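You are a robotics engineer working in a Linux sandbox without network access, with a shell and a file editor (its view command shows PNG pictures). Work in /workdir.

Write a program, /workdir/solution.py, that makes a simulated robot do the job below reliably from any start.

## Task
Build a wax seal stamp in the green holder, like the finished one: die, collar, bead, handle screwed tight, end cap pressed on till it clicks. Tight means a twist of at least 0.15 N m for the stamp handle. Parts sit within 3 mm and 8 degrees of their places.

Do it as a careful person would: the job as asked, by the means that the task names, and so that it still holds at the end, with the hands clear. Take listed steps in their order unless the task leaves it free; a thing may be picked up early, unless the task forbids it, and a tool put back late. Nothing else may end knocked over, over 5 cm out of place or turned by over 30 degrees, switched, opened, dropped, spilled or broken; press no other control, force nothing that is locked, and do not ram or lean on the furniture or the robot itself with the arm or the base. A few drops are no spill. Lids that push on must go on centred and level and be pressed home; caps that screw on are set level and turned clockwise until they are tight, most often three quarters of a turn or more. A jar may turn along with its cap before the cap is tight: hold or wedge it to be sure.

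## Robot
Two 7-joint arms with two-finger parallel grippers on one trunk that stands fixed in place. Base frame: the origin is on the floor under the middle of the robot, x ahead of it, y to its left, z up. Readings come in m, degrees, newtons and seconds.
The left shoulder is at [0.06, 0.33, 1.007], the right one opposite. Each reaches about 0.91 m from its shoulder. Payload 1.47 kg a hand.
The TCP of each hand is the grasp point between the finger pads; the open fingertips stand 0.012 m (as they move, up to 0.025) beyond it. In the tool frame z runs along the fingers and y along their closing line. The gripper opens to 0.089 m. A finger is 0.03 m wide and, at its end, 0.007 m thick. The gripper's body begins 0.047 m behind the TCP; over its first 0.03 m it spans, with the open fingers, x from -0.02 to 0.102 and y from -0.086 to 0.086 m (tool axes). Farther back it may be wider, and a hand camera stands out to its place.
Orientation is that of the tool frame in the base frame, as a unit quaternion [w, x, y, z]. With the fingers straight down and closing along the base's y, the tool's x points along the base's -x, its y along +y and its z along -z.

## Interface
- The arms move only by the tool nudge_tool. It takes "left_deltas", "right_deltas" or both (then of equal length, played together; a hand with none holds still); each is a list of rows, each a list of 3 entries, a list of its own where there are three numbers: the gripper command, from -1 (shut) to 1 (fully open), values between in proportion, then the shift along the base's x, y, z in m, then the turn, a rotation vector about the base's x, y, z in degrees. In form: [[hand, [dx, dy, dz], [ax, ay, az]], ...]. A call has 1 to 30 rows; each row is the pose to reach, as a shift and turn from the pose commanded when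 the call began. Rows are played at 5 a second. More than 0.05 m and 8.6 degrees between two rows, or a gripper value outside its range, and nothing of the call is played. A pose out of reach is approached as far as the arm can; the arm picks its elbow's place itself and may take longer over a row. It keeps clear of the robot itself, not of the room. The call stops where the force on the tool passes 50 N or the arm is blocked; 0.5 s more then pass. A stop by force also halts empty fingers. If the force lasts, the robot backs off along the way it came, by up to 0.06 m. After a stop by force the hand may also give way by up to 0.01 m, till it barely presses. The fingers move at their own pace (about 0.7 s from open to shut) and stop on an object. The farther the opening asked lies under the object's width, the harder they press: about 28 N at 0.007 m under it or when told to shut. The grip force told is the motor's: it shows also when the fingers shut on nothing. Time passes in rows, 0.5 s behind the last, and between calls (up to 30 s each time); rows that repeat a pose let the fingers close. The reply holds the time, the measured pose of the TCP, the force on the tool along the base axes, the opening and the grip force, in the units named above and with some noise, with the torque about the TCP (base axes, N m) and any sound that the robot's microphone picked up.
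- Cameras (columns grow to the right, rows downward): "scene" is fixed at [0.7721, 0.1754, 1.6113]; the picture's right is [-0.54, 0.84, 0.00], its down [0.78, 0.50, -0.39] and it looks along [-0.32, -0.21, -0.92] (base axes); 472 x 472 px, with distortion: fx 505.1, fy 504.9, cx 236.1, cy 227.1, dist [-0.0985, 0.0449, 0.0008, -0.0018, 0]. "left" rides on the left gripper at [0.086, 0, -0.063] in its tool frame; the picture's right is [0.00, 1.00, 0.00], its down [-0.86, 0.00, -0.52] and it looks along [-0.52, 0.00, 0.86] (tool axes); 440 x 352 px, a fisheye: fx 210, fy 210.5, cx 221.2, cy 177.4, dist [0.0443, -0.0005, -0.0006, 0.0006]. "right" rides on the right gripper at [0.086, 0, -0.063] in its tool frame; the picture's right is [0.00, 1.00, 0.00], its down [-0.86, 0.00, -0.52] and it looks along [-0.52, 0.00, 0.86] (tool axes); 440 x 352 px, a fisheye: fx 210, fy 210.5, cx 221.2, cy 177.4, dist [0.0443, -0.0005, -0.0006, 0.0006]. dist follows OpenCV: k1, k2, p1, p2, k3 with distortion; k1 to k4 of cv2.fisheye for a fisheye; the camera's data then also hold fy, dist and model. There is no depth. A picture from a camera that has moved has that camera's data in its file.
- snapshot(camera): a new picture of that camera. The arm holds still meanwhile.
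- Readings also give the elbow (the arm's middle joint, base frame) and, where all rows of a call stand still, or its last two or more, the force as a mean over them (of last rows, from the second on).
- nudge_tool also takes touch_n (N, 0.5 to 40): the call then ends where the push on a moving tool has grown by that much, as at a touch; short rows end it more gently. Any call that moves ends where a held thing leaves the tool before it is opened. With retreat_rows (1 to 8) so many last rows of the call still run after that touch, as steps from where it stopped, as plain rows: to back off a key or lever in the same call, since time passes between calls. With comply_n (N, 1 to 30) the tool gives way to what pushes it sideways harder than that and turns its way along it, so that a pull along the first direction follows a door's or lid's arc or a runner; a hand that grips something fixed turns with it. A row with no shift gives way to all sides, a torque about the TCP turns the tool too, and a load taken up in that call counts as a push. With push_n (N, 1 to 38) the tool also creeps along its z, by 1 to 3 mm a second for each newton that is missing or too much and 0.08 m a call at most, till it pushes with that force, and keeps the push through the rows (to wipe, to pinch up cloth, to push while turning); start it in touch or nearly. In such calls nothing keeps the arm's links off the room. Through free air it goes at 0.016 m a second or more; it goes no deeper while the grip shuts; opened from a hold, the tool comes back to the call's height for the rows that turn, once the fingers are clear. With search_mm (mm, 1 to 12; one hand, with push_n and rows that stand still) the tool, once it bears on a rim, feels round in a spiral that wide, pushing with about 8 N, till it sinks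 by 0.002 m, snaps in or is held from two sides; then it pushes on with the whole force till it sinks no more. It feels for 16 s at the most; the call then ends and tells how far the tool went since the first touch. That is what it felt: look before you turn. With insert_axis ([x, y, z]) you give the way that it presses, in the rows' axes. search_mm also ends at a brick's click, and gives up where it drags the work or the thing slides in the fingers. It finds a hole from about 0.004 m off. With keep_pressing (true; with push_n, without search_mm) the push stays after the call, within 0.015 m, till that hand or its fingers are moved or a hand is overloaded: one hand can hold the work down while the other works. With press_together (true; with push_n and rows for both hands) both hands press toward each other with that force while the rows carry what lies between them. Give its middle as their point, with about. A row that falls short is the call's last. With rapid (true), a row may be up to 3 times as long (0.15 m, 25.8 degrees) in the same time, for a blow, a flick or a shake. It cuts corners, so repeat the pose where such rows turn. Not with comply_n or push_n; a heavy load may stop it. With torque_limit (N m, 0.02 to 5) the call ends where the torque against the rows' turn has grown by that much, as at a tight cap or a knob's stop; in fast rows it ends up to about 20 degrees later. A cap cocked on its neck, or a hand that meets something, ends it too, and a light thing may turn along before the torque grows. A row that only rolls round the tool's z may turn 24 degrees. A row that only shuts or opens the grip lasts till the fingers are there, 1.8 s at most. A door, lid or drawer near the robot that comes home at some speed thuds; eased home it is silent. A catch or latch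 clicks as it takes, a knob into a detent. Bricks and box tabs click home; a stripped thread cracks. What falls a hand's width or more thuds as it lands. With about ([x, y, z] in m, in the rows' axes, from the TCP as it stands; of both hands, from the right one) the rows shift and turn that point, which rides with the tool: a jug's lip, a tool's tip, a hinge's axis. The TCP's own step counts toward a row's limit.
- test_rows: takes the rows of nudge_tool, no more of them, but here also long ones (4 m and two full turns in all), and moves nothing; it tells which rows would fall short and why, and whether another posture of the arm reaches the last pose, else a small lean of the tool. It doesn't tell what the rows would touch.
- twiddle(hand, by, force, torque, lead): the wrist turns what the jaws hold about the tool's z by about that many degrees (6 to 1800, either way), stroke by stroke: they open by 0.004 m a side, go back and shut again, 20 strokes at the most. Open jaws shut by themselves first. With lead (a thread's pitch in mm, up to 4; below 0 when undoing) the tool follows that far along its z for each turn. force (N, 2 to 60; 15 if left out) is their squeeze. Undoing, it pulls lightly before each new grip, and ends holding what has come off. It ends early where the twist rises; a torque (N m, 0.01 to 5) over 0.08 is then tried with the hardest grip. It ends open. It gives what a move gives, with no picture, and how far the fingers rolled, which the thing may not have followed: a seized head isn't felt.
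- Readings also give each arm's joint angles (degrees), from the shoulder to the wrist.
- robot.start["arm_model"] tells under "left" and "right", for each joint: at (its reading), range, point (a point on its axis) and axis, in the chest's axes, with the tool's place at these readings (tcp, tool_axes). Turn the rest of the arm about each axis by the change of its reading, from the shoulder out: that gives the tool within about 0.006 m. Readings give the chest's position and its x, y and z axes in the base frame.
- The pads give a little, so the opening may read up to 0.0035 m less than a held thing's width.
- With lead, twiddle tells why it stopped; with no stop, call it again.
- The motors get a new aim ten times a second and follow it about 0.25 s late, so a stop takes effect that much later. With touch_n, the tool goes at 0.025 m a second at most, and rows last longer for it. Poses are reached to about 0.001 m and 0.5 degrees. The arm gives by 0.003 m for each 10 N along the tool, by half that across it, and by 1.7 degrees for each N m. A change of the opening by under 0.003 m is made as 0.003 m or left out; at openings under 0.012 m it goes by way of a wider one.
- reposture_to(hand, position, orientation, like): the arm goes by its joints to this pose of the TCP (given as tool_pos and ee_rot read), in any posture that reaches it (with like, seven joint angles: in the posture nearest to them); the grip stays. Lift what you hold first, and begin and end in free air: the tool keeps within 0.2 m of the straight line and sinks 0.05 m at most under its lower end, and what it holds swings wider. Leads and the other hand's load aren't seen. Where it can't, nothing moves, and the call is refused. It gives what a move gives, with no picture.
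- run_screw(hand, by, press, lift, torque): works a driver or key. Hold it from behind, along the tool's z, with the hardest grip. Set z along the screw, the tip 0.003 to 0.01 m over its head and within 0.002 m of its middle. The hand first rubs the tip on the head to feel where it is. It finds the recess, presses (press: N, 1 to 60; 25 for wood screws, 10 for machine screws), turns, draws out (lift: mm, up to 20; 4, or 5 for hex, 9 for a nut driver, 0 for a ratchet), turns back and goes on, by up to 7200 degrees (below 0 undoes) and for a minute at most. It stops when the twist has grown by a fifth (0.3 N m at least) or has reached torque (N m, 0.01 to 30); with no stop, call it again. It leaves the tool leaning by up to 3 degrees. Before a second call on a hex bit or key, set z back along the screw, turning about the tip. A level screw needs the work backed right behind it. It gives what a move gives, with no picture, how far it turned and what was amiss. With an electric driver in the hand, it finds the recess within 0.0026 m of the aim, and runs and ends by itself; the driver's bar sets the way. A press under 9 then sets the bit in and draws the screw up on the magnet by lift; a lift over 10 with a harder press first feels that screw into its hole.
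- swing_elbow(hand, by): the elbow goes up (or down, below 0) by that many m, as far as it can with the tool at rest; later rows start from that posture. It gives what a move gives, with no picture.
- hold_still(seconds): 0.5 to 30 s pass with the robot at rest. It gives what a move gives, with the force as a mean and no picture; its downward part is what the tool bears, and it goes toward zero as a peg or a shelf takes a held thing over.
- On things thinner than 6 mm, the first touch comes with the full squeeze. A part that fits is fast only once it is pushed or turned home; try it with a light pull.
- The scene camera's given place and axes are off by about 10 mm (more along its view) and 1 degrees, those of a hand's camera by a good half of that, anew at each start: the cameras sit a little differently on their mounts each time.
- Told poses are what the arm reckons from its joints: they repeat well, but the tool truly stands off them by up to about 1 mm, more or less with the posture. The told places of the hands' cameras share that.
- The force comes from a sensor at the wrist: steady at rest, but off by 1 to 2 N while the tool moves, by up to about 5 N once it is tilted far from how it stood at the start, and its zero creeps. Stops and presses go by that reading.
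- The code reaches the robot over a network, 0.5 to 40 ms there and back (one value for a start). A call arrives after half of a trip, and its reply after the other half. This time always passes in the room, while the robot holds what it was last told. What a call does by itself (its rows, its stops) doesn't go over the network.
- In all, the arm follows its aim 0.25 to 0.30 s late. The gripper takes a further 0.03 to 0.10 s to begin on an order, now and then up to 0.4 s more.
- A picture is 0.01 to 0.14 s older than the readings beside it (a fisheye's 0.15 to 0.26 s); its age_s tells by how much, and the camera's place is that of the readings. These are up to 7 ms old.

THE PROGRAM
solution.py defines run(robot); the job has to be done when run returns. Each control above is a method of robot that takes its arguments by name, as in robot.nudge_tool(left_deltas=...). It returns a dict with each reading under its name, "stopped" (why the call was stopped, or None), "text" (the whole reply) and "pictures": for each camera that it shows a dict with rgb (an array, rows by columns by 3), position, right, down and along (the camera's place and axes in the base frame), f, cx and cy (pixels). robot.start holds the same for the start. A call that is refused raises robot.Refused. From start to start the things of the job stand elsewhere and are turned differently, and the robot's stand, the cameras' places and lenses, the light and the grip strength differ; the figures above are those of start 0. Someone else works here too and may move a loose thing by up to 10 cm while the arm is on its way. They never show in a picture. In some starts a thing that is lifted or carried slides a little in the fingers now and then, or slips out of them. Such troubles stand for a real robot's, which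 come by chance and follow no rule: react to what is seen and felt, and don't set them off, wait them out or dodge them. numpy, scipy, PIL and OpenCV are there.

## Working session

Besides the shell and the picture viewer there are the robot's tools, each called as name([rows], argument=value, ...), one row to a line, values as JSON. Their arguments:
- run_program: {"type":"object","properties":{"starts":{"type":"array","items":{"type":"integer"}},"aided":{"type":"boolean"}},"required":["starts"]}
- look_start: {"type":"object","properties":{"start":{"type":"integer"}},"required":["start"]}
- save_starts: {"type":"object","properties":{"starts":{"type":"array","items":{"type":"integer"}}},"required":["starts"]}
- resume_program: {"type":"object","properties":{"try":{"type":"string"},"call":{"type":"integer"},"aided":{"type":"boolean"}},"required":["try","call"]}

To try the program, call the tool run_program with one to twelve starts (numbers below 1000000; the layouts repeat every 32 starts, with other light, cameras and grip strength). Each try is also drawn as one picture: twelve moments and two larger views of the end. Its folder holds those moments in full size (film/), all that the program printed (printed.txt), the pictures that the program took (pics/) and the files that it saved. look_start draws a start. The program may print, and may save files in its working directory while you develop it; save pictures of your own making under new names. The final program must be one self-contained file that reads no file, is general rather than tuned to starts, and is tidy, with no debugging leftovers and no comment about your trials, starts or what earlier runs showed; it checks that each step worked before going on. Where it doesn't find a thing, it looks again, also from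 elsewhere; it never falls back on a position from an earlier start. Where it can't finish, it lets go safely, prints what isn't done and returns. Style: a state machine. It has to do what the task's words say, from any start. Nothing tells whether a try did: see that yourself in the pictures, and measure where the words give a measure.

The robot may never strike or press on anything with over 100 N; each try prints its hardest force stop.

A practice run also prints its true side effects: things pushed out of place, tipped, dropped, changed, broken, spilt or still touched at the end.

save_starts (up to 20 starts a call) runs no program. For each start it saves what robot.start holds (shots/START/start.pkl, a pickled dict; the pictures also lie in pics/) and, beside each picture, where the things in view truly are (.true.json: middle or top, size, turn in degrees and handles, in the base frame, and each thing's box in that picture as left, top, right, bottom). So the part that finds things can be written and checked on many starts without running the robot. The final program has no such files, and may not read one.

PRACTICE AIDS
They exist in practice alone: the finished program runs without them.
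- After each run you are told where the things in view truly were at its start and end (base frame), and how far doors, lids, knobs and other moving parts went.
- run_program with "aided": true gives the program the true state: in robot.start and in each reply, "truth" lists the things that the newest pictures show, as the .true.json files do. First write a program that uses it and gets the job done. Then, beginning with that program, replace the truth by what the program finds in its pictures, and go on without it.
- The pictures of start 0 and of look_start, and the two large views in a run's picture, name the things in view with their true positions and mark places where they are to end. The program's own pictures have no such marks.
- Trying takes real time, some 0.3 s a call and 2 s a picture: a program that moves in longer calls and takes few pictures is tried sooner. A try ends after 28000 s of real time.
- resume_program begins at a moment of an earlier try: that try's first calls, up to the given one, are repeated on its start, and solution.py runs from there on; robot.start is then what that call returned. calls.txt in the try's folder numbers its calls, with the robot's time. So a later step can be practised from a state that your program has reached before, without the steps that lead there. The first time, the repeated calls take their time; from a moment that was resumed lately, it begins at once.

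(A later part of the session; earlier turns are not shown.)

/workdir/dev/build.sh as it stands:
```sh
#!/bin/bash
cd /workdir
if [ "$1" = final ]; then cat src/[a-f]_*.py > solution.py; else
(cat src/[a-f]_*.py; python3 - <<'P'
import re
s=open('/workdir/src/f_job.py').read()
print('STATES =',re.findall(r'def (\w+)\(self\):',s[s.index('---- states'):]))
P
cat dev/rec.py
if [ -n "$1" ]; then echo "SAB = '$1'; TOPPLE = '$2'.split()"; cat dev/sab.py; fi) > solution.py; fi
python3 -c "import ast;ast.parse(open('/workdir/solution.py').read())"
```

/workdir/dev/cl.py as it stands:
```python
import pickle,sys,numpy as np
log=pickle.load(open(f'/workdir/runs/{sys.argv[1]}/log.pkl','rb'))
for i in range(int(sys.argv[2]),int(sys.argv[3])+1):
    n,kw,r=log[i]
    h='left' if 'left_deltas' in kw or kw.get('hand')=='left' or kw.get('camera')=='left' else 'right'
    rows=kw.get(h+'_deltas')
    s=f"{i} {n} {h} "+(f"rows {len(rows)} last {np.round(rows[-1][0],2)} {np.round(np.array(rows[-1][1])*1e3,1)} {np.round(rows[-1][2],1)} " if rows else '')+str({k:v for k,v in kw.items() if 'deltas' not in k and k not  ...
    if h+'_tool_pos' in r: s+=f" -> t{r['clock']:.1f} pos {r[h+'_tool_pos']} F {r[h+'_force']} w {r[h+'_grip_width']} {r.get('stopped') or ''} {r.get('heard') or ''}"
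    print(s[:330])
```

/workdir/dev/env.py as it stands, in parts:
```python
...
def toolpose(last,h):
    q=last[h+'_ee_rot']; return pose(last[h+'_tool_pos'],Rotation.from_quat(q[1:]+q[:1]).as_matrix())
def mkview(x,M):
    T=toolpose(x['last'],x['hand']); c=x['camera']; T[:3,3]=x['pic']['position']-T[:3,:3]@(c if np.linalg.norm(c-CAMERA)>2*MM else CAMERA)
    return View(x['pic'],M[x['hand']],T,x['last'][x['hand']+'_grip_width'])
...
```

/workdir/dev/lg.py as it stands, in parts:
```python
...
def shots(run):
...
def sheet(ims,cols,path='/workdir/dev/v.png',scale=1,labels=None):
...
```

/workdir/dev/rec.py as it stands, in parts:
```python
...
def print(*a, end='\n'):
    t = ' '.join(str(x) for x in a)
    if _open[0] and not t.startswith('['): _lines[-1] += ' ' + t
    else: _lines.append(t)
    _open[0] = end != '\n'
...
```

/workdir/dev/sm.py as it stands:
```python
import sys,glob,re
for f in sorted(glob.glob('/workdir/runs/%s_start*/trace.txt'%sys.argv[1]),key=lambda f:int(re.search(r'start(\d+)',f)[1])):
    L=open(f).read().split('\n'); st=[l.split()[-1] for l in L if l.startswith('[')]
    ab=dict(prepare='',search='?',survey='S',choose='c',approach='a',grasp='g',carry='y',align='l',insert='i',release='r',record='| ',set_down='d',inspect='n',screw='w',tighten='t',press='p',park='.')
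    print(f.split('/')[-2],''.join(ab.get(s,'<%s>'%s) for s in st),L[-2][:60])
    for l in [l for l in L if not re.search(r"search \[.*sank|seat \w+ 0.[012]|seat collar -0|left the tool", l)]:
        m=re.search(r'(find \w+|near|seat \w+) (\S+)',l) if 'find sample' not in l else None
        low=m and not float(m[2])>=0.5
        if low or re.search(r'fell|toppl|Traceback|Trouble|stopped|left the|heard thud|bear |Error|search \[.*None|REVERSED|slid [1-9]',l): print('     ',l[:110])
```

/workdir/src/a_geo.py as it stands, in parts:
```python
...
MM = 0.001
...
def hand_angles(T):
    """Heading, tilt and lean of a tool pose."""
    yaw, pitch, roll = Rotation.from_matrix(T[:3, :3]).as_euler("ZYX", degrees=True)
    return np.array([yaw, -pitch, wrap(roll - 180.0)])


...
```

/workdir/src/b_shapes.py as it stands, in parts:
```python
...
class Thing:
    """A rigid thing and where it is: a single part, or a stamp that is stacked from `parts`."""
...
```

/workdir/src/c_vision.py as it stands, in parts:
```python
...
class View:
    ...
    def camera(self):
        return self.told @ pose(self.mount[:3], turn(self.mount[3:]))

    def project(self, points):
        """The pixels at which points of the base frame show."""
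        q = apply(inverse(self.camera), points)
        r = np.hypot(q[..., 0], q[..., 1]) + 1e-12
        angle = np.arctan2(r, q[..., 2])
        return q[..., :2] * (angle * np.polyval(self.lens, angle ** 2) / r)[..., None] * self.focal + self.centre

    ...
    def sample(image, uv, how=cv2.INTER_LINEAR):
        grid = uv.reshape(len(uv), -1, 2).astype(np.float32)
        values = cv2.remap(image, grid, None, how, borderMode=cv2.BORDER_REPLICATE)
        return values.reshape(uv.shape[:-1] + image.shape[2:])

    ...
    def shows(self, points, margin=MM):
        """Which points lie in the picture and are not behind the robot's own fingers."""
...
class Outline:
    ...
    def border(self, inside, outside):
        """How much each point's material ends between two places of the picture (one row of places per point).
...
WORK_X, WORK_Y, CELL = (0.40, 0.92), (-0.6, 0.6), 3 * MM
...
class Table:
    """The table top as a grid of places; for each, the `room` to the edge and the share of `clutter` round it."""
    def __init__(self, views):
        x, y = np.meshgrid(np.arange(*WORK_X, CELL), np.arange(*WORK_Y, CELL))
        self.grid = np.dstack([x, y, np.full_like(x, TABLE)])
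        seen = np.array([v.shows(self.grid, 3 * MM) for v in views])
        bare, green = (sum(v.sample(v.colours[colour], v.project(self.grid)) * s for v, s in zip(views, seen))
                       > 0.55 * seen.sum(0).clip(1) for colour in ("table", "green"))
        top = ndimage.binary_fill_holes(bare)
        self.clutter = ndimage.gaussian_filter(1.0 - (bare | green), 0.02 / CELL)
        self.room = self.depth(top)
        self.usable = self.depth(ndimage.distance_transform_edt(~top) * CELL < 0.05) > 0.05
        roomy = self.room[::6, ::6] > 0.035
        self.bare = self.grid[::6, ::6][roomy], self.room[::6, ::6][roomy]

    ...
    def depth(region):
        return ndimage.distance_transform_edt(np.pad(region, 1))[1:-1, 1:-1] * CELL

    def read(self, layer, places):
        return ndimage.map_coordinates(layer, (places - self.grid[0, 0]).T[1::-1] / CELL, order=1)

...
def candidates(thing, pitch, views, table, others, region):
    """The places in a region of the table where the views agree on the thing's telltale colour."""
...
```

run_program(starts=[116,117,118,119,120,121,122,123,124,125,126,127], aided=true)

```text
start 116: the program ran to its end; ended at 432 s after 124 calls; force stops 0; side effects: none; picture: runs/031_start116/film.png
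truly, at the start (base frame, m): die holder middle [0.676, 0.07, 0.773], turned -165.0 degrees; square bee die middle [0.568, 0.111, 0.784], turned 158.0 degrees; stamp collar middle [0.607, -0.09, 0.766], turned 68.0 degrees; porcelain bead middle [0.693, -0.077, 0.766], turned -59.0 degrees; stamp handle middle [0.64, 0.19, 0.775], turned -173.0 degrees; brass end cap middle [0.683, -0.153, 0.766], turned -142.0 degrees
truly, at the end (base frame, m): die holder middle [0.676, 0.071, 0.773], turned -166.0 degrees; square bee die middle [0.676, 0.07, 0.806], turned -165.0 degrees; stamp collar middle [0.677, 0.071, 0.801], turned 88.0 degrees; porcelain bead middle [0.677, 0.07, 0.813], turned -47.0 degrees; stamp handle middle [0.676, 0.07, 0.849], turned 145.0 degrees; brass end cap middle [0.676, 0.07, 0.878], turned -127.0 degrees; finished seal stamp middle [0.69, -0.215, 0.811], turned -100.0 degrees
truly, parts that move: top check of the blue pad turns from 0 (shut) to 170 (open) degrees: -0 at the start, -0 to -0 on the way, -0 at the end; top check of the purple pad turns from 0 (shut) to 170 (open) degrees: -0 at the start, -0 to -0 on the way, -0 at the end; red diamond book cover turns from 0 (shut) to 178 (open) degrees: -0 at the start, -0 to -0 on the way, -0 at the end
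The stamp is built.

start 117: the program ran to its end; ended at 476 s after 144 calls; force stops 0; side effects: none; picture: runs/031_start117/film.png
truly, at the start (base frame, m): die holder middle [0.6, -0.06, 0.773], turned 77.0 degrees; square bee die middle [0.705, -0.091, 0.784], turned -167.0 degrees; stamp collar middle [0.559, -0.178, 0.766], turned -138.0 degrees; porcelain bead middle [0.62, 0.149, 0.766], turned -148.0 degrees; stamp handle middle [0.754, -0.017, 0.775], turned -74.0 degrees; brass end cap middle [0.614, 0.063, 0.766], turned -98.0 degrees; finished seal stamp middle [0.69, -0.165, 0.811], turned -100.0 degrees
truly, at the end (base frame, m): die holder middle [0.6, -0.06, 0.773], turned 76.0 degrees; square bee die middle [0.6, -0.06, 0.806], turned 167.0 degrees; stamp collar middle [0.6, -0.06, 0.801], turned -173.0 degrees; porcelain bead middle [0.599, -0.061, 0.813], turned -166.0 degrees; stamp handle middle [0.6, -0.06, 0.849], turned 36.0 degrees; brass end cap middle [0.6, -0.06, 0.878], turned -108.0 degrees; finished seal stamp middle [0.69, -0.165, 0.811], turned -100.0 degrees
truly, parts that move: top check of the blue pad turns from 0 (shut) to 170 (open) degrees: -0 at the start, -0 to -0 on the way, -0 at the end; top check of the purple pad turns from 0 (shut) to 170 (open) degrees: -0 at the start, -0 to -0 on the way, -0 at the end; black album cover turns from 0 (shut) to 178 (open) degrees: -0 at the start, -0 to -0 on the way, -0 at the end
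The stamp is built.

start 118: the program ran to its end; ended at 427 s after 123 calls; force stops 0; side effects: none; picture: runs/031_start118/film.png
truly, at the start (base frame, m): die holder middle [0.696, -0.076, 0.773], turned -67.0 degrees; square bee die middle [0.633, 0.028, 0.784], turned 135.0 degrees; stamp collar middle [0.573, -0.049, 0.766], turned -135.0 degrees; porcelain bead middle [0.741, -0.224, 0.766], turned -78.0 degrees; stamp handle middle [0.674, 0.137, 0.775], turned 20.0 degrees; brass end cap middle [0.573, -0.098, 0.766], turned 169.0 degrees; finished seal stamp middle [0.69, -0.215, 0.811], turned -100.0 degrees
truly, at the end (base frame, m): die holder middle [0.695, -0.076, 0.773], turned -69.0 degrees; square bee die middle [0.696, -0.075, 0.806], turned 111.0 degrees; stamp collar middle [0.696, -0.075, 0.801], turned 156.0 degrees; porcelain bead middle [0.696, -0.075, 0.813], turned -53.0 degrees; stamp handle middle [0.696, -0.075, 0.849], turned 81.0 degrees; brass end cap middle [0.696, -0.075, 0.878], turned 150.0 degrees; finished seal stamp middle [0.69, -0.215, 0.811], turned -100.0 degrees
truly, parts that move: red diamond book cover turns from 0 (shut) to 178 (open) degrees: -0 at the start, -0 to -0 on the way, -0 at the end; top check of the blue pad turns from 0 (shut) to 170 (open) degrees: -0 at the start, -0 to -0 on the way, -0 at the end; top check of the purple pad turns from 0 (shut) to 170 (open) degrees: -0 at the start, -0 to -0 on the way, -0 at the end
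The stamp is built.

start 119: the program ran to its end; ended at 576 s after 182 calls; force stops 0; side effects: none; picture: runs/031_start119/film.png
truly, at the start (base frame, m): die holder middle [0.632, 0.098, 0.773], turned 119.0 degrees; square bee die middle [0.727, 0.191, 0.784], turned 32.0 degrees; stamp collar middle [0.598, -0.074, 0.766], turned -163.0 degrees; porcelain bead middle [0.669, -0.05, 0.766], turned 54.0 degrees; stamp handle middle [0.764, -0.08, 0.775], turned 30.0 degrees; brass end cap middle [0.606, 0.19, 0.766], turned -97.0 degrees; finished seal stamp middle [0.69, -0.115, 0.811], turned -100.0 degrees
truly, at the end (base frame, m): die holder middle [0.632, 0.099, 0.773], turned 119.0 degrees; square bee die middle [0.633, 0.099, 0.806], turned 30.0 degrees; stamp collar middle [0.633, 0.099, 0.801], turned -118.0 degrees; porcelain bead middle [0.633, 0.099, 0.813], turned 65.0 degrees; stamp handle middle [0.633, 0.099, 0.849], turned -123.0 degrees; brass end cap middle [0.633, 0.099, 0.878], turned -90.0 degrees
truly, parts that move: black album cover turns from 0 (shut) to 178 (open) degrees: -0 at the start, -0 to -0 on the way, -0 at the end; top check of the blue pad turns from 0 (shut) to 170 (open) degrees: -0 at the start, -0 to -0 on the way, -0 at the end; top check of the purple pad turns from 0 (shut) to 170 (open) degrees: -0 at the start, -0 to -0 on the way, -0 at the end
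The stamp is built.

start 120: the program ran to its end; ended at 402 s after 118 calls; force stops 0; side effects: none; picture: runs/031_start120/film.png
truly, at the start (base frame, m): die holder middle [0.593, -0.033, 0.773], turned 86.0 degrees; square bee die middle [0.605, -0.168, 0.784], turned -6.0 degrees; stamp collar middle [0.599, 0.045, 0.766], turned -50.0 degrees; porcelain bead middle [0.539, -0.222, 0.766], turned -166.0 degrees; stamp handle middle [0.715, -0.097, 0.775], turned 73.0 degrees; brass end cap middle [0.492, 0.062, 0.766], turned 124.0 degrees; finished seal stamp middle [0.64, -0.265, 0.811], turned -100.0 degrees
truly, at the end (base frame, m): die holder middle [0.593, -0.033, 0.773], turned 85.0 degrees; square bee die middle [0.593, -0.033, 0.806], turned -5.0 degrees; stamp collar middle [0.594, -0.033, 0.801], turned -100.0 degrees; porcelain bead middle [0.594, -0.034, 0.813], turned -151.0 degrees; stamp handle middle [0.593, -0.033, 0.849], turned -87.0 degrees; brass end cap middle [0.593, -0.033, 0.878], turned 110.0 degrees; finished seal stamp middle [0.64, -0.265, 0.811], turned -100.0 degrees
truly, parts that move: red diamond book cover turns from 0 (shut) to 178 (open) degrees: -0 at the start, -0 to -0 on the way, -0 at the end; top check of the blue pad turns from 0 (shut) to 170 (open) degrees: -0 at the start, -0 to -0 on the way, -0 at the end; top check of the purple pad turns from 0 (shut) to 170 (open) degrees: -0 at the start, -0 to -0 on the way, -0 at the end
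The stamp is built.

start 121: the program ran to its end; ended at 540 s after 161 calls; force stops 0; side effects: none; picture: runs/031_start121/film.png
truly, at the start (base frame, m): die holder middle [0.581, -0.016, 0.773], turned 153.0 degrees; square bee die middle [0.681, 0.2, 0.784], turned -10.0 degrees; stamp collar middle [0.613, 0.182, 0.766], turned -107.0 degrees; porcelain bead middle [0.717, -0.03, 0.766], turned 151.0 degrees; stamp handle middle [0.719, 0.134, 0.775], turned 128.0 degrees; brass end cap middle [0.607, 0.11, 0.766], turned 33.0 degrees; finished seal stamp middle [0.64, -0.165, 0.811], turned -100.0 degrees
truly, at the end (base frame, m): die holder middle [0.581, -0.016, 0.773], turned 153.0 degrees; square bee die middle [0.581, -0.016, 0.806], turned -26.0 degrees; stamp collar middle [0.581, -0.017, 0.801], turned -125.0 degrees; porcelain bead middle [0.581, -0.016, 0.813], turned 159.0 degrees; stamp handle middle [0.581, -0.016, 0.849], turned 110.0 degrees; brass end cap middle [0.581, -0.016, 0.878], turned 21.0 degrees; finished seal stamp middle [0.64, -0.165, 0.811], turned -100.0 degrees
truly, parts that move: top check of the blue pad turns from 0 (shut) to 170 (open) degrees: -0 at the start, -0 to -0 on the way, -0 at the end; top check of the purple pad turns from 0 (shut) to 170 (open) degrees: -0 at the start, -0 to -0 on the way, -0 at the end; black album cover turns from 0 (shut) to 178 (open) degrees: -0 at the start, -0 to -0 on the way, -0 at the end; red diamond book cover turns from 0 (shut) to 178 (open) degrees: -0 at the start, -0 to -0 on the way, -0 at the end
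The stamp is built.

start 122: the program ran to its end; ended at 416 s after 119 calls; force stops 0; side effects: none; picture: runs/031_start122/film.png
truly, at the start (base frame, m): die holder middle [0.547, -0.186, 0.773], turned 116.0 degrees; square bee die middle [0.602, -0.011, 0.784], turned -6.0 degrees; stamp collar middle [0.67, -0.053, 0.766], turned 18.0 degrees; porcelain bead middle [0.624, 0.084, 0.766], turned -22.0 degrees; stamp handle middle [0.725, -0.074, 0.775], turned 113.0 degrees; brass end cap middle [0.61, 0.232, 0.766], turned -72.0 degrees; finished seal stamp middle [0.64, -0.215, 0.811], turned -100.0 degrees
truly, at the end (base frame, m): die holder middle [0.547, -0.186, 0.773], turned 115.0 degrees; square bee die middle [0.547, -0.186, 0.806], turned -64.0 degrees; stamp collar middle [0.547, -0.187, 0.801], turned 24.0 degrees; porcelain bead middle [0.547, -0.186, 0.813], turned -41.0 degrees; stamp handle middle [0.547, -0.186, 0.849], turned 142.0 degrees; brass end cap middle [0.547, -0.186, 0.878], turned -109.0 degrees; finished seal stamp middle [0.64, -0.215, 0.811], turned -100.0 degrees
truly, parts that move: red diamond book cover turns from 0 (shut) to 178 (open) degrees: -0 at the start, -0 to -0 on the way, -0 at the end; top check of the blue pad turns from 0 (shut) to 170 (open) degrees: -0 at the start, -0 to -0 on the way, -0 at the end; top check of the purple pad turns from 0 (shut) to 170 (open) degrees: -0 at the start, -0 to -0 on the way, -0 at the end
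The stamp is built.

start 123: the program ran to its end; ended at 483 s after 140 calls; force stops 0; side effects: none; picture: runs/031_start123/film.png
truly, at the start (base frame, m): die holder middle [0.608, -0.069, 0.773], turned -171.0 degrees; square bee die middle [0.752, -0.186, 0.784], turned -4.0 degrees; stamp collar middle [0.647, 0.031, 0.766], turned 60.0 degrees; porcelain bead middle [0.577, 0.022, 0.766], turned 34.0 degrees; stamp handle middle [0.723, 0.087, 0.775], turned 145.0 degrees; brass end cap middle [0.566, 0.11, 0.766], turned 47.0 degrees; finished seal stamp middle [0.69, -0.165, 0.811], turned -100.0 degrees
truly, at the end (base frame, m): die holder middle [0.607, -0.069, 0.773], turned -172.0 degrees; square bee die middle [0.607, -0.069, 0.806], turned 9.0 degrees; stamp collar middle [0.608, -0.069, 0.801], turned 40.0 degrees; porcelain bead middle [0.607, -0.069, 0.813], turned 42.0 degrees; stamp handle middle [0.607, -0.069, 0.849], turned 72.0 degrees; brass end cap middle [0.607, -0.069, 0.878], turned 35.0 degrees; finished seal stamp middle [0.69, -0.165, 0.811], turned -100.0 degrees
truly, parts that move: top check of the blue pad turns from 0 (shut) to 170 (open) degrees: -0 at the start, -0 to -0 on the way, -0 at the end; top check of the purple pad turns from 0 (shut) to 170 (open) degrees: -0 at the start, -0 to -0 on the way, -0 at the end; black album cover turns from 0 (shut) to 178 (open) degrees: -0 at the start, -0 to -0 on the way, -0 at the end
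The stamp is built.

start 124: the program ran to its end; ended at 557 s after 175 calls; force stops 0; side effects: none; picture: runs/031_start124/film.png
truly, at the start (base frame, m): die holder middle [0.541, -0.256, 0.773], turned 76.0 degrees; square bee die middle [0.691, -0.184, 0.784], turned 72.0 degrees; stamp collar middle [0.732, 0.119, 0.766], turned -47.0 degrees; porcelain bead middle [0.538, 0.017, 0.766], turned 82.0 degrees; stamp handle middle [0.549, -0.102, 0.775], turned 42.0 degrees; brass end cap middle [0.726, -0.093, 0.766], turned 25.0 degrees; finished seal stamp middle [0.64, -0.265, 0.811], turned -100.0 degrees
truly, at the end (base frame, m): die holder middle [0.541, -0.256, 0.773], turned 75.0 degrees; square bee die middle [0.541, -0.256, 0.806], turned 77.0 degrees; stamp collar middle [0.541, -0.256, 0.801], turned -42.0 degrees; porcelain bead middle [0.541, -0.256, 0.813], turned 56.0 degrees; stamp handle middle [0.541, -0.256, 0.849], turned -46.0 degrees; brass end cap middle [0.541, -0.256, 0.878], turned 15.0 degrees; finished seal stamp middle [0.64, -0.265, 0.811], turned -100.0 degrees
truly, parts that move: red diamond book cover turns from 0 (shut) to 178 (open) degrees: -0 at the start, -0 to -0 on the way, -0 at the end; top check of the blue pad turns from 0 (shut) to 170 (open) degrees: -0 at the start, -0 to -0 on the way, -0 at the end; top check of the purple pad turns from 0 (shut) to 170 (open) degrees: -0 at the start, -0 to -0 on the way, -0 at the end; black album cover turns from 0 (shut) to 178 (open) degrees: -0 at the start, -0 to -0 on the way, -0 at the end
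The stamp is built.

start 125: the program ran to its end; ended at 496 s after 143 calls; force stops 0; side effects: none; picture: runs/031_start125/film.png
truly, at the start (base frame, m): die holder middle [0.626, -0.04, 0.773], turned 28.0 degrees; square bee die middle [0.727, 0.004, 0.784], turned 69.0 degrees; stamp collar middle [0.67, 0.139, 0.766], turned 92.0 degrees; porcelain bead middle [0.554, -0.184, 0.766], turned -176.0 degrees; stamp handle middle [0.552, 0.133, 0.775], turned -154.0 degrees; brass end cap middle [0.761, -0.046, 0.766], turned -73.0 degrees; finished seal stamp middle [0.69, -0.215, 0.811], turned -100.0 degrees
truly, at the end (base frame, m): die holder middle [0.625, -0.04, 0.773], turned 28.0 degrees; square bee die middle [0.625, -0.04, 0.806], turned 27.0 degrees; stamp collar middle [0.626, -0.04, 0.801], turned 78.0 degrees; porcelain bead middle [0.626, -0.04, 0.813], turned -167.0 degrees; stamp handle middle [0.625, -0.04, 0.849], turned 128.0 degrees; brass end cap middle [0.625, -0.04, 0.878], turned -107.0 degrees; finished seal stamp middle [0.69, -0.215, 0.811], turned -100.0 degrees
truly, parts that move: red diamond book cover turns from 0 (shut) to 178 (open) degrees: -0 at the start, -0 to -0 on the way, -0 at the end; top check of the blue pad turns from 0 (shut) to 170 (open) degrees: -0 at the start, -0 to -0 on the way, -0 at the end; top check of the purple pad turns from 0 (shut) to 170 (open) degrees: -0 at the start, -0 to -0 on the way, -0 at the end; black album cover turns from 0 (shut) to 178 (open) degrees: -0 at the start, -0 to -0 on the way, -0 at the end
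The stamp is built.

start 126: the program ran to its end; ended at 470 s after 141 calls; force stops 0; side effects: none; picture: runs/031_start126/film.png
truly, at the start (base frame, m): die holder middle [0.643, -0.051, 0.773], turned 12.0 degrees; square bee die middle [0.56, 0.035, 0.784], turned 155.0 degrees; stamp collar middle [0.63, 0.046, 0.766], turned 75.0 degrees; porcelain bead middle [0.684, 0.161, 0.766], turned 4.0 degrees; stamp handle middle [0.783, -0.061, 0.775], turned -174.0 degrees; brass end cap middle [0.6, -0.173, 0.766], turned 7.0 degrees; finished seal stamp middle [0.69, -0.265, 0.811], turned -100.0 degrees
truly, at the end (base frame, m): die holder middle [0.643, -0.051, 0.773], turned 12.0 degrees; square bee die middle [0.643, -0.05, 0.806], turned 102.0 degrees; stamp collar middle [0.644, -0.05, 0.801], turned 80.0 degrees; porcelain bead middle [0.644, -0.05, 0.813], turned -15.0 degrees; stamp handle middle [0.643, -0.05, 0.849], turned 102.0 degrees; brass end cap middle [0.643, -0.05, 0.878], turned 16.0 degrees; finished seal stamp middle [0.69, -0.265, 0.811], turned -100.0 degrees
truly, parts that move: red diamond book cover turns from 0 (shut) to 178 (open) degrees: -0 at the start, -0 to -0 on the way, -0 at the end; top check of the blue pad turns from 0 (shut) to 170 (open) degrees: -0 at the start, -0 to -0 on the way, -0 at the end
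The stamp is built.

start 127: the program ran to its end; ended at 420 s after 121 calls; force stops 0; side effects: none; picture: runs/031_start127/film.png
truly, at the start (base frame, m): die holder middle [0.665, -0.105, 0.773], turned 89.0 degrees; square bee die middle [0.673, 0.045, 0.784], turned -77.0 degrees; stamp collar middle [0.594, 0.044, 0.766], turned 67.0 degrees; porcelain bead middle [0.552, -0.147, 0.766], turned -141.0 degrees; stamp handle middle [0.519, 0.073, 0.775], turned -52.0 degrees; brass end cap middle [0.614, 0.141, 0.766], turned 37.0 degrees; finished seal stamp middle [0.64, -0.215, 0.811], turned -100.0 degrees
truly, at the end (base frame, m): die holder middle [0.665, -0.105, 0.773], turned 88.0 degrees; square bee die middle [0.665, -0.105, 0.806], turned -91.0 degrees; stamp collar middle [0.666, -0.105, 0.801], turned 67.0 degrees; porcelain bead middle [0.666, -0.105, 0.813], turned -172.0 degrees; stamp handle middle [0.665, -0.105, 0.849], turned -128.0 degrees; brass end cap middle [0.665, -0.105, 0.878], turned 17.0 degrees; finished seal stamp middle [0.64, -0.215, 0.811], turned -100.0 degrees
truly, parts that move: red diamond book cover turns from 0 (shut) to 178 (open) degrees: -0 at the start, -0 to -0 on the way, -0 at the end; top check of the blue pad turns from 0 (shut) to 170 (open) degrees: -0 at the start, -0 to -0 on the way, -0 at the end; top check of the purple pad turns from 0 (shut) to 170 (open) degrees: -0 at the start, -0 to -0 on the way, -0 at the end
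The stamp is built.
```

```bash
cd /workdir && python3 dev/sm.py 031 | grep -v "search rest"; grep -h -A3 "tighten" runs/03[01]*/trace.txt | grep "twiddle" | sort | uniq -c | sort -rn | awk '{print $3,$4,$5,$6}' | sort | uniq -c
```

```text
031_start116 Scagylir| cagylir| cagylir| cagydncagyliwtr| cagylipr| . The stamp is built.
031_start117 Scagylir| cagy?ncagylir| cagylir| cagydncagyliwtr| cagylipr| . The stamp is built.
      The collar left the fingers.
031_start118 Scagylir| cagylir| cagylir| cagydncagyliwtr| cagylipr| . The stamp is built.
031_start119 Scagylir| cagylir| cagylir| cagydncagydnca?ncagydncagyliwtr| cagylipr| . The stamp is built.
         find handle 0.31 *[ 0.608 -0.108  0.774]L
         near 0.31 [0. 0.] 
031_start120 Scagylir| cagylir| cagylir| cagydncagyliwtr| cagylipr| . The stamp is built.
031_start121 Sca?ncagylir| cagylir| cagylir| cagydncagydncagyliwtr| cagylipr| . The stamp is built.
         near 0.0 [0. 0.] 
031_start122 Scagylir| cagylir| cagylir| cagydncagyliwtr| cagylipr| . The stamp is built.
031_start123 Scagylir| cagylir| cagylir| cagydncagydncagyliwtr| cagylipr| . The stamp is built.
031_start124 Sca?ncagy?ncagylir| cagy?ncagylir| cagylir| cagydncagyliwtr| cagylipr| . The stamp is built.
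         near 0.0 [0. 0.] 
      The die left the fingers.
      The collar left the fingers.
031_start125 Scagylir| cagylir| cagylir| cagydncagyliwtr| ca?ncagylipr| . The stamp is built.
         near 0.0 [0. 0.] 
031_start126 Scagylir| cagylir| cagylir| cagydncagydncagyliwtr| cagylipr| . The stamp is built.
031_start127 Scagylir| cagylir| cagylir| cagydncagyliwtr| cagylipr| . The stamp is built.
      1 36 0.25 1.0 True
      9 36 0.25 10.0 True
      1 36 0.25 15.0 True
      1 36 0.25 2.0 True
      1 36 0.25 8.0 True
     10 36 0.25 9.0 True
```

```bash
cd /workdir && awk '/handle (left|right)/{p=1} p' runs/031_start119/trace.txt | head -62 | cut -c1-150
```

```text
handle right lay [31.  5.  0.] 0 False [-3.  5.  0.] [ 0.69 -0.01]
[70 183s] approach
   pic 72 true-believed [ 0.3 -0.1  0.7] tilt 82 yaw 30.0
   near 0.95 [ 0.6 -0.1] 
[72 190s] grasp
[75 195s] carry
[76 199s] set_down
[79 207s] inspect
   pic 81 true-believed [1.2 4.  0.6] tilt 81 yaw 63.0
   pic 83 true-believed [1.2 4.  0.6] tilt 81 yaw 63.0
   pic 85 true-believed [1.2 4.  0.6] tilt 81 yaw 63.0
   find handle 0.93 *[ 0.707 -0.001  0.774]L
[85 221s] choose
handle left stand [354.  35.   0.] 0 False [-152.  -47.    0.] [ 0.62 -0.03]
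[88 230s] approach
   pic 90 true-believed [-0.1 -1.1  0.7] tilt 81 yaw 63.0
   near 0.92 [-0.8 -1.1] 
[90 237s] grasp
[93 243s] carry
[95 251s] set_down
[98 259s] inspect
   pic 103 true-believed [-26.8 -88.6 -14.6] tilt 81 yaw -178.0
   pic 105 true-believed [-26.8 -88.6 -14.6] tilt 81 yaw -178.0
   pic 107 true-believed [-26.8 -88.6 -14.6] tilt 81 yaw -178.0
   find handle 0.31 *[ 0.608 -0.108  0.774]L
[107 283s] choose
handle left stand [269.  40.   0.] 0 False [-124.  -42.   -0.] [ 0.61 -0.05]
[111 296s] approach
   pic 113 true-believed [-0.8 -3.6  0.7] tilt 81 yaw -178.0
   near 0.31 [0. 0.] 
[113 302s] search
   find handle 0.95 *[ 0.608 -0.111  0.774]L 0.33 [ 0.607 -0.122  0.789]U
[121 321s] inspect
   pic 123 true-believed [-0.6 -1.2  0.7] tilt 81 yaw -178.0
   pic 125 true-believed [-0.6 -1.2  0.7] tilt 81 yaw -178.0
   pic 127 true-believed [-0.6 -1.2  0.7] tilt 81 yaw -178.0
   find handle 0.95 *[ 0.607 -0.111  0.774]L 0.22 [ 0.606 -0.124  0.789]U
[127 340s] choose
handle right stand [71. 45.  0.] 0 False [117. -37.   0.] [ 0.61 -0.03]
[128 340s] approach
   pic 130 true-believed [-0.5 -1.   0.7] tilt 81 yaw -178.0
   near 0.99 [0.8 0.4] 
[130 347s] grasp
[133 352s] carry
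[134 357s] set_down
[137 365s] inspect
   pic 140 true-believed [-1.   0.8 -0.7] tilt 0 yaw -83.0
   pic 142 true-believed [-1.   0.8 -0.7] tilt 0 yaw -83.0
   pic 144 true-believed [-1.   0.8 -0.7] tilt 0 yaw -83.0
   find handle 0.96 *[ 0.615 -0.041  0.789]U
[144 384s] choose
handle left mount [-4.  0.  0.] 0 False [-22.  -0.   0.] [0.63 0.1 ]
[147 392s] approach
   pic 149 true-believed [-0.4 -0.5  0. ] tilt 0 yaw -83.0
   near 0.87 [-1.5 -1.3] 
[149 398s] grasp
[152 403s] carry
[153 408s] align
   pic 154 true-believed [0.3 0.2 0.3] tilt 0 yaw -101.0
   hold [0.14 0.16] slid 0.0 0.0 [0.86]
   holder [-0.39  0.33] 1.00 stamp [ 0.82 -0.54] 0.84
[154 408s] insert
```

```bash
cd /workdir/dev && python3 cl.py 031_start119 90 99 | cut -c1-260; python3 - <<'E'
from env import *
log=pickle.load(open('/workdir/runs/031_start119/log.pkl','rb'))
for i in range(90,104):
    n,k,r=log[i]
    t=[t for t in r.get('truth',[]) or [] if t['name']=='stamp handle']
    print(i,n,[(x['centre'],x['tilt'],x['yaw']) for x in t], r.get('left_ee_rot') and hand_angles(toolpose(r,'left')).round(1), r.get('left_joint angles'))
E
ls ../runs/031_start119/ ../runs/031_start119/film | head -30
```

```text
90 snapshot left {}
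91 nudge_tool left rows 4 last 0.07 [-0.4 -1.1 -5.3] [0.  0.  0.1] {} -> t238.6 pos [0.6816, 0.0014, 0.8207] F [0.2, -0.1, 0.2] w 0.0481  
92 nudge_tool left rows 9 last 0.07 [  0.   0. -30.] [0. 0. 0.] {'touch_n': 4} -> t241.0 pos [0.6817, 0.0015, 0.7905] F [-0.3, -0.2, -0.1] w 0.0481  
93 nudge_tool left rows 3 last -0.49 [0. 0. 0.] [0. 0. 0.] {} -> t242.6 pos [0.6817, 0.0016, 0.7904] F [-0.2, -0.2, 0.1] w 0.032  
94 nudge_tool left rows 30 last -0.49 [-58.3 -30.7  40.6] [ 101.8   20.  -114.1] {} -> t249.5 pos [0.6232, -0.0295, 0.8312] F [-0.2, -0.2, -0.3] w 0.032  
95 nudge_tool left rows 4 last -0.49 [0. 0. 0.] [-0.  0. -0.] {} -> t250.9 pos [0.6232, -0.0294, 0.8312] F [-0.2, -0.5, -0.2] w 0.032  
96 nudge_tool left rows 23 last -0.49 [  0.   0. -21.] [0. 0. 0.] {'touch_n': 2} -> t254.8 pos [0.623, -0.0293, 0.8165] F [-0.2, -0.1, 0.5] w 0.032 stopped in row 17 (left hand): the force on the tool changed by as much as was asked; the commanded pose now lie
97 nudge_tool left rows 3 last 0.03 [0. 0. 0.] [0. 0. 0.] {} -> t256.2 pos [0.623, -0.0293, 0.8165] F [-0.3, -0.5, 0.4] w 0.0455  
98 nudge_tool left rows 11 last 0.03 [-22.5 -12.1  48.9] [0. 0. 0.] {} -> t259.0 pos [0.6008, -0.0418, 0.8655] F [-0.1, -0.3, 0.1] w 0.0455  
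99 test_rows left rows 8 last 0.03 [-200.1  462.3  164. ] [-61.1 -15.4 140.6] {}
90 snapshot [([0.707, -0.002, 0.775], 81, 63.0)] None None
91 nudge_tool [([0.707, -0.002, 0.775], 81, 63.0)] [-6.5 35.  -0.1] [21.6, 40.4, 7.1, 95.3, -56.1, 18.6, 69.1]
92 nudge_tool [([0.707, -0.002, 0.775], 81, 63.0)] [-6.5 35.  -0.1] [23.7, 43.9, 4.0, 94.1, -58.9, 15.9, 73.0]
93 nudge_tool [([0.707, -0.001, 0.775], 81, 61.0)] [-6.5 35.  -0.1] [23.7, 43.9, 4.0, 94.1, -58.9, 15.9, 73.0]
94 nudge_tool [([0.633, -0.024, 0.804], 1, -131.0)] [-152.2  -46.9   -0.7] [23.5, 45.3, 28.4, 88.8, -79.1, 64.7, -61.7]
95 nudge_tool [([0.633, -0.024, 0.804], 1, -131.0)] [-152.2  -46.9   -0.7] [23.5, 45.3, 28.4, 88.8, -79.1, 64.7, -61.7]
96 nudge_tool [([0.633, -0.024, 0.789], 1, -131.0)] [-152.2  -46.9   -0.7] [24.0, 46.8, 27.6, 88.5, -80.0, 64.1, -60.5]
97 nudge_tool [([0.634, -0.024, 0.789], 0, -131.0)] [-152.2  -46.9   -0.7] [23.9, 46.8, 27.6, 88.5, -80.0, 64.1, -60.5]
98 nudge_tool [([0.634, -0.024, 0.789], 0, -131.0)] [-152.2  -46.9   -0.7] [24.7, 40.8, 29.9, 90.7, -75.7, 67.4, -62.9]
99 test_rows [([0.634, -0.024, 0.789], 0, -131.0)] None None
100 nudge_tool [([0.634, -0.024, 0.789], 0, -131.0)] [-0.2  0.1 -0.2] [-23.2, -24.8, 6.8, 130.5, 3.2, 74.1, -18.1]
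101 nudge_tool [([0.634, -0.024, 0.789], 0, -131.0)] [-0.2  0.1 -0.2] [-23.2, -24.8, 6.8, 130.5, 3.2, 74.1, -18.1]
102 nudge_tool [([0.607, -0.112, 0.775], 81, -178.0)] [-0.2  0.1 -0.2] [-23.2, -24.8, 6.8, 130.5, 3.2, 74.1, -18.1]
103 snapshot [([0.607, -0.112, 0.775], 81, -178.0)] None None
../runs/031_start119/:
calls.txt
film
film.png
log.pkl
pics
printed.txt
solution.py
trace.txt

../runs/031_start119/film:
00_0s.png
01_29s.png
02_56s.png
03_103s.png
04_122s.png
05_157s.png
06_193s.png
07_243s.png
08_292s.png
09_372s.png
10_445s.png
11_576s.png
```

```bash
cd /workdir/dev && python3 cl.py 031_start119 100 108 | cut -c1-260; python3 - <<'E'
from env import *
S=shots('031_start119')
sheet([s['pic']['rgb'] for s in S if s['i'] in (103,105,107,113)],4,scale=0.9)
E
```

```text
100 nudge_tool left rows 29 last 0.03 [-200.1  462.3  164. ] [-61.1 -15.4 140.6] {} -> t265.4 pos [0.4007, 0.4207, 1.0289] F [-0.1, 0.2, 0.1] w 0.0455  
101 nudge_tool left rows 4 last 0.03 [0. 0. 0.] [0. 0. 0.] {} -> t266.8 pos [0.4009, 0.4205, 1.0289] F [-0.1, 0.1, -0.2] w 0.0455  
102 nudge_tool right rows 27 last 1.0 [ 222.1  403.8 -187. ] [ -2.8  -9.7 -31.8] {} -> t272.8 pos [0.6216, -0.0162, 0.8422] F [0.0, -0.2, -0.1] w 0.0883  
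103 snapshot right {}
104 nudge_tool right rows 21 last 1.0 [ -0.6 -13.2  20.1] [-0. -0. 60.] {} -> t277.6 pos [0.6211, -0.0295, 0.8628] F [-0.8, 0.2, 0.2] w 0.0883  
105 snapshot right {}
106 nudge_tool right rows 22 last 1.0 [ 11.9  -7.8 -20.1] [ 0.  0. 60.] {} -> t282.6 pos [0.6332, -0.0374, 0.8425] F [-1.0, -0.2, 0.7] w 0.0883  
107 snapshot right {}
108 test_rows right rows 5 last 1.0 [-233.4 -382.9  187. ] [ -7.7   7.9 -87.9] {}
```

View /workdir/dev/v.png

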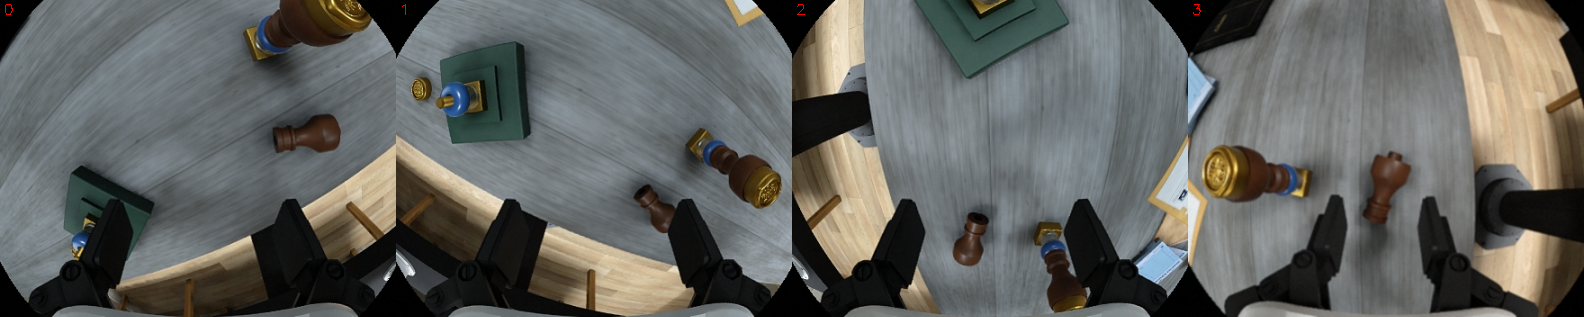

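```bash
cd /workdir && tail -8 dev/sab.py | cut -c1-200 && dev/build.sh "bind press holder" ""
```

```text
        print('[%d] SAB-nopress' % (len(self.robot.log) - 1)); return self.release
    return _press0(self)
def _tighten(self):
    if 'bind' in SAB and _once('bind'):
        print('[%d] SAB-bind' % (len(self.robot.log) - 1)); self.turned = 400.0
    return _tighten0(self)
Job.carry, Job.choose, Job.press, Job.tighten = _carry, _choose, _press, _tighten
SAB_AT = int(_rng.integers(0, 5))
```

run_program(starts=[128,129], aided=true)

```text
start 128: the program ran to its end; ended at 635 s after 278 calls; force stops 0; side effects: none; picture: runs/032_start128/film.png
truly, at the start (base frame, m): die holder middle [0.574, 0.085, 0.773], turned 12.0 degrees; square bee die middle [0.618, 0.201, 0.784], turned 67.0 degrees; stamp collar middle [0.669, 0.158, 0.766], turned 174.0 degrees; porcelain bead middle [0.755, -0.029, 0.766], turned 69.0 degrees; stamp handle middle [0.584, -0.114, 0.775], turned -77.0 degrees; brass end cap middle [0.74, 0.114, 0.766], turned -140.0 degrees; finished seal stamp middle [0.69, -0.165, 0.811], turned -100.0 degrees
truly, at the end (base frame, m): die holder middle [0.574, 0.085, 0.773], turned 12.0 degrees; square bee die middle [0.618, 0.201, 0.784], turned 67.0 degrees; stamp collar middle [0.669, 0.158, 0.766], turned 174.0 degrees; porcelain bead middle [0.755, -0.029, 0.766], turned 69.0 degrees; stamp handle middle [0.584, -0.114, 0.775], turned -77.0 degrees; brass end cap middle [0.74, 0.114, 0.766], turned -140.0 degrees; finished seal stamp middle [0.69, -0.165, 0.811], turned -100.0 degrees
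truly, parts that move: top check of the blue pad turns from 0 (shut) to 170 (open) degrees: -0 at the start, -0 to -0 on the way, -0 at the end; top check of the purple pad turns from 0 (shut) to 170 (open) degrees: -0 at the start, -0 to -0 on the way, -0 at the end; black album cover turns from 0 (shut) to 178 (open) degrees: -0 at the start, -0 to -0 on the way, -0 at the end
Not done: die, collar, bead, handle, cap

start 129: the program ran to its end; ended at 756 s after 204 calls; force stops 0; side effects: none; picture: runs/032_start129/film.png
truly, at the start (base frame, m): die holder middle [0.691, -0.096, 0.773], turned 67.0 degrees; square bee die middle [0.69, -0.186, 0.784], turned -4.0 degrees; stamp collar middle [0.735, 0.062, 0.766], turned 43.0 degrees; porcelain bead middle [0.61, 0.177, 0.766], turned 165.0 degrees; stamp handle middle [0.621, -0.249, 0.775], turned 140.0 degrees; brass end cap middle [0.678, 0.033, 0.766], turned -95.0 degrees; finished seal stamp middle [0.69, -0.265, 0.811], turned -100.0 degrees
truly, at the end (base frame, m): die holder middle [0.691, -0.096, 0.773], turned 67.0 degrees; square bee die middle [0.691, -0.096, 0.806], turned -22.0 degrees; stamp collar middle [0.691, -0.096, 0.801], turned 71.0 degrees; porcelain bead middle [0.69, -0.097, 0.813], turned 144.0 degrees; stamp handle middle [0.691, -0.096, 0.849], turned 160.0 degrees; brass end cap middle [0.691, -0.096, 0.879], turned -104.0 degrees; finished seal stamp middle [0.69, -0.265, 0.811], turned -100.0 degrees
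truly, parts that move: red diamond book cover turns from 0 (shut) to 178 (open) degrees: -0 at the start, -0 to -0 on the way, -0 at the end; top check of the blue pad turns from 0 (shut) to 170 (open) degrees: -0 at the start, -0 to -0 on the way, -0 at the end; top check of the purple pad turns from 0 (shut) to 170 (open) degrees: -0 at the start, -0 to -0 on the way, -0 at the end
The stamp is built.
```

```bash
cd /workdir && python3 dev/sm.py 032 | cut -c1-260 | head -30; head -30 runs/032_start128/trace.txt | cut -c1-200; awk '/SAB-bind/{p=1} p' runs/032_start129/trace.txt | cut -c1-140 | head -70
```

```text
032_start128 SSSSSSSSSSSS<give_up>. Not done: die, collar, bead, handle, cap
         find holder 0
         find holder 0
         find holder 0
         find holder 0
         find holder 0
         find holder 0
         find holder 0
         find holder 0
         find holder 0
         find holder 0
         find holder 0
         find holder 0
032_start129 Scagylir| cagy?ncagylir| cagylir| cagydncagydncag<SAB-holder>yl<put_back>ydn?ncagyliw<SAB-bind>t<back_off>r| cagwtr| cagyli<SAB-nopress>r| . The stamp is built.
      The collar left the fingers.
[0 0s] prepare
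[2 7s] survey
   find holder 0
[24 56s] survey
   find holder 0
[46 105s] survey
   find holder 0
[69 158s] survey
   find holder 0
[92 211s] survey
   find holder 0
[114 261s] survey
   find holder 0
[137 312s] survey
   find holder 0
[160 365s] survey
   find holder 0
[182 415s] survey
   find holder 0
[205 468s] survey
   find holder 0
[228 521s] survey
   find holder 0
[250 571s] survey
   find holder 0
[273 622s] give_up
[273 622s] park
Not done: die, collar, bead, handle, cap
[170] SAB-bind
[170 573s] tighten
   twiddle 36 0.25 9.0 True 0.8761
[171 585s] back_off
   twiddle -589.0 0.5 -589.0 False 0.8819
[172 639s] release
   holder [0.39 0.12] 0.86 stamp [-0.83  0.01] 0.29
   seat handle 0.73
[175 643s] record
[175 643s] choose
handle right mount [20.  0.  0.] 0 False [20. -0.  0.] [ 0.69 -0.1 ]
[176 643s] approach
   pic 178 true-believed [-1.2 -0.6 -3. ] tilt 0 yaw 28.0
   near 0.72 [ 1.  -0.5] 
[178 646s] grasp
[181 652s] screw
   twiddle 540 0.07 540.0 False 0.8763
   twiddle 540 0.07 20.0 True 0.8761
[183 705s] tighten
   twiddle 36 0.25 9.0 True 0.8764
[184 717s] release
   holder [-0.3  -0.36] 0.91 stamp [-0.2   0.63] 0.28
   seat handle 0.9
[187 721s] record
[187 721s] choose
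cap right mount [30.  8.  0.] -3 False [20.  8.  0.] [ 0.69 -0.1 ]
[188 721s] approach
   pic 190 true-believed [-0.4  0.2  0. ] tilt 0 yaw -95.0
   near 0.97 [ 0.5 -0.2] 
[190 727s] grasp
[193 733s] carry
[194 737s] align
   pic 195 true-believed [-1.2 -0.2  0.2] tilt 0 yaw -104.0
   hold [0.79 0.55] slid 0.0 0.0 [0.96]
   holder [0.51 0.38] 0.97 stamp [-0.09 -0.19] 0.77
[195 737s] insert
   feel rest 0.3 [-0.4, 0.2, 4.5]
[197] SAB-nopress
[197 743s] release
   heard snap
   holder [0.03 0.16] 0.99 stamp [-0.3  -0.02] 0.59
   seat cap 0.97
[200 747s] record
[200 747s] park
The stamp is built.
```

```bash
cd /workdir/dev && python3 - <<'E'
from env import *
S=shots('032_start128')[:10]; M={'left':np.zeros(6),'right':np.zeros(6)}
V=[mkview(x,M) for x in S]
I=[0,1,3,5,7,8]
sheet([V[i].rgb for i in I]+[V[i].colours['green']*255 for i in I]+[V[i].colours['table']*255 for i in I],6,scale=0.6)
print(S[0]['camera'],S[5]['camera'])
h=np.array(S[9]['truth']['holder']['centre']); 
for v in V:
    p=h+[0.033,0,0.008]
    if v.shows(p[None])[0]: print(v.sample(v.rgb,v.project(p[None])),v.sample(v.colours['green'],v.project(p[None])), np.median(v.rgb[100:200,150:300].reshape(-1,3),0))
tb=Table(V); print(candidates(Thing('holder'),0,V,tb,[],tb.usable),tb.usable.sum(),tb.read(tb.room,h[None]))
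E
```

```text
[ 0.09 -0.   -0.06] [ 0.09  0.   -0.06]
[[76.28 96.35 85.62]] [1.] [148. 151. 153.]
[[60.56 75.97 68.22]] [1.] [124. 129. 131.]
[[81.31 96.49 88.3 ]] [1.] [127. 131. 133.]
[[69.91 97.44 88.06]] [1.] [149. 151. 149.]
[[ 80.9  105.24  94.34]] [1.] [152. 155. 155.]
[[119.16 145.89 155.15]] [0.86] [155. 153. 152.]
[[115.23 140.53 150.3 ]] [0.69] [144. 143. 143.]
[[ 71.41 100.89  96.33]] [1.] [141. 141. 142.]
[[55.92 78.97 75.29]] [1.] [119. 120. 122.]
[[ 79.38 104.66 103.56]] [1.] [148. 151. 154.]
[] 39601 [0.]
```

View /workdir/dev/v.png

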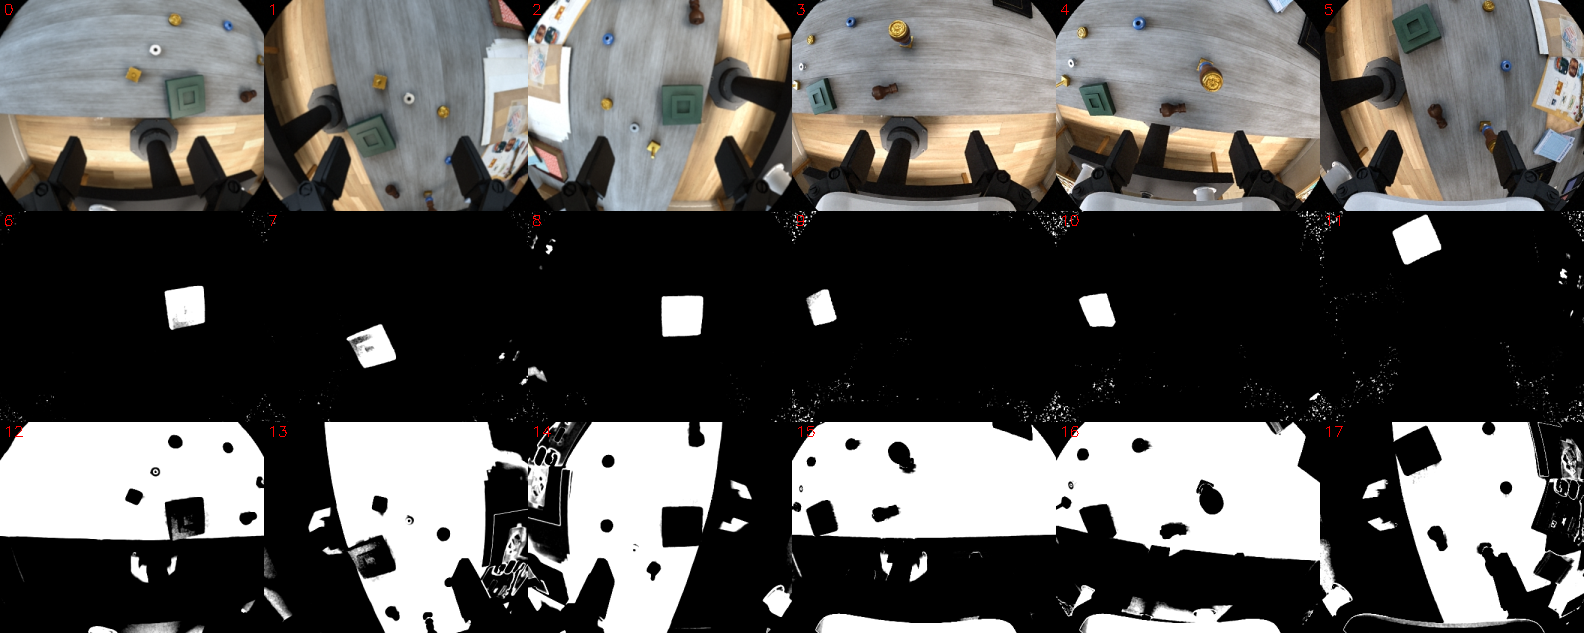

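```bash
cd /workdir && python3 - <<'E'
def sub(f,a,b):
    f='src/'+f; s=open(f).read(); assert s.count(a)==1,(f,a,s.count(a)); open(f,'w').write(s.replace(a,b))
sub('c_vision.py','''        top = ndimage.binary_fill_holes(bare)
        self.clutter = ndimage.gaussian_filter(1.0 - (bare | green), 0.02 / CELL)
        self.room = self.depth(top)
        self.usable = self.depth(ndimage.distance_transform_edt(~top) * CELL < 0.05) > 0.05
''','''        top = ndimage.binary_fill_holes(bare | green)
        self.clutter = ndimage.gaussian_filter(1.0 - (bare | green), 0.02 / CELL)
        self.room = self.depth(top)
        self.usable = self.mended(top)
''')
sub('c_vision.py','''    def read(self, layer, places):
''','''    def mended(self, top):
        """The top with the notches filled in that things leave in it where they stand at its border."""
        beyond_edge = np.maximum.accumulate(top, axis=1)
        notches = ndimage.binary_closing(beyond_edge, np.ones((int(0.2 / CELL), 1))) & ~beyond_edge
        top = ndimage.binary_fill_holes(top | notches)
        return self.depth(ndimage.distance_transform_edt(~top) * CELL < 0.05) > 0.05

    def read(self, layer, places):
''')
E
cd dev && python3 - <<'E'
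from env import *
import os
ims=[];L=[]
for run in ['032_start128','031_start120','031_start124','031_start122','030_start107','029_start63','030_start113','030_start115','031_start126','029_start103']:
    S=shots(run)[:10]; M={'left':np.zeros(6),'right':np.zeros(6)}; V=[mkview(x,M) for x in S]; tb=Table(V)
    w=np.array([v.shows(tb.grid,3*MM)*1.0 for v in V]); 
    best=np.array([w[i]/np.linalg.norm(v.camera[:3,3]-tb.grid,axis=-1) for i,v in enumerate(V)]).argmax(0)
    C=np.array([v.sample(v.rgb,v.project(tb.grid)) for v in V]); im=np.take_along_axis(C,best[None,...,None],0)[0]
    im=cv2.resize(im,None,fx=1.5,fy=1.5,interpolation=cv2.INTER_CUBIC).clip(0,255).astype(np.uint8)
    for m,c in ((tb.usable,(255,0,0)),(tb.room>0.02,(0,255,0))):
        cs,_=cv2.findContours(cv2.resize(m.astype(np.uint8),None,fx=1.5,fy=1.5,interpolation=cv2.INTER_NEAREST),cv2.RETR_LIST,cv2.CHAIN_APPROX_NONE); cv2.drawContours(im,cs,-1,c,1)
    ims.append(im[::-1]); L.append(run)
sheet(ims,5,labels=L)
E
```

```text
(no output)
```

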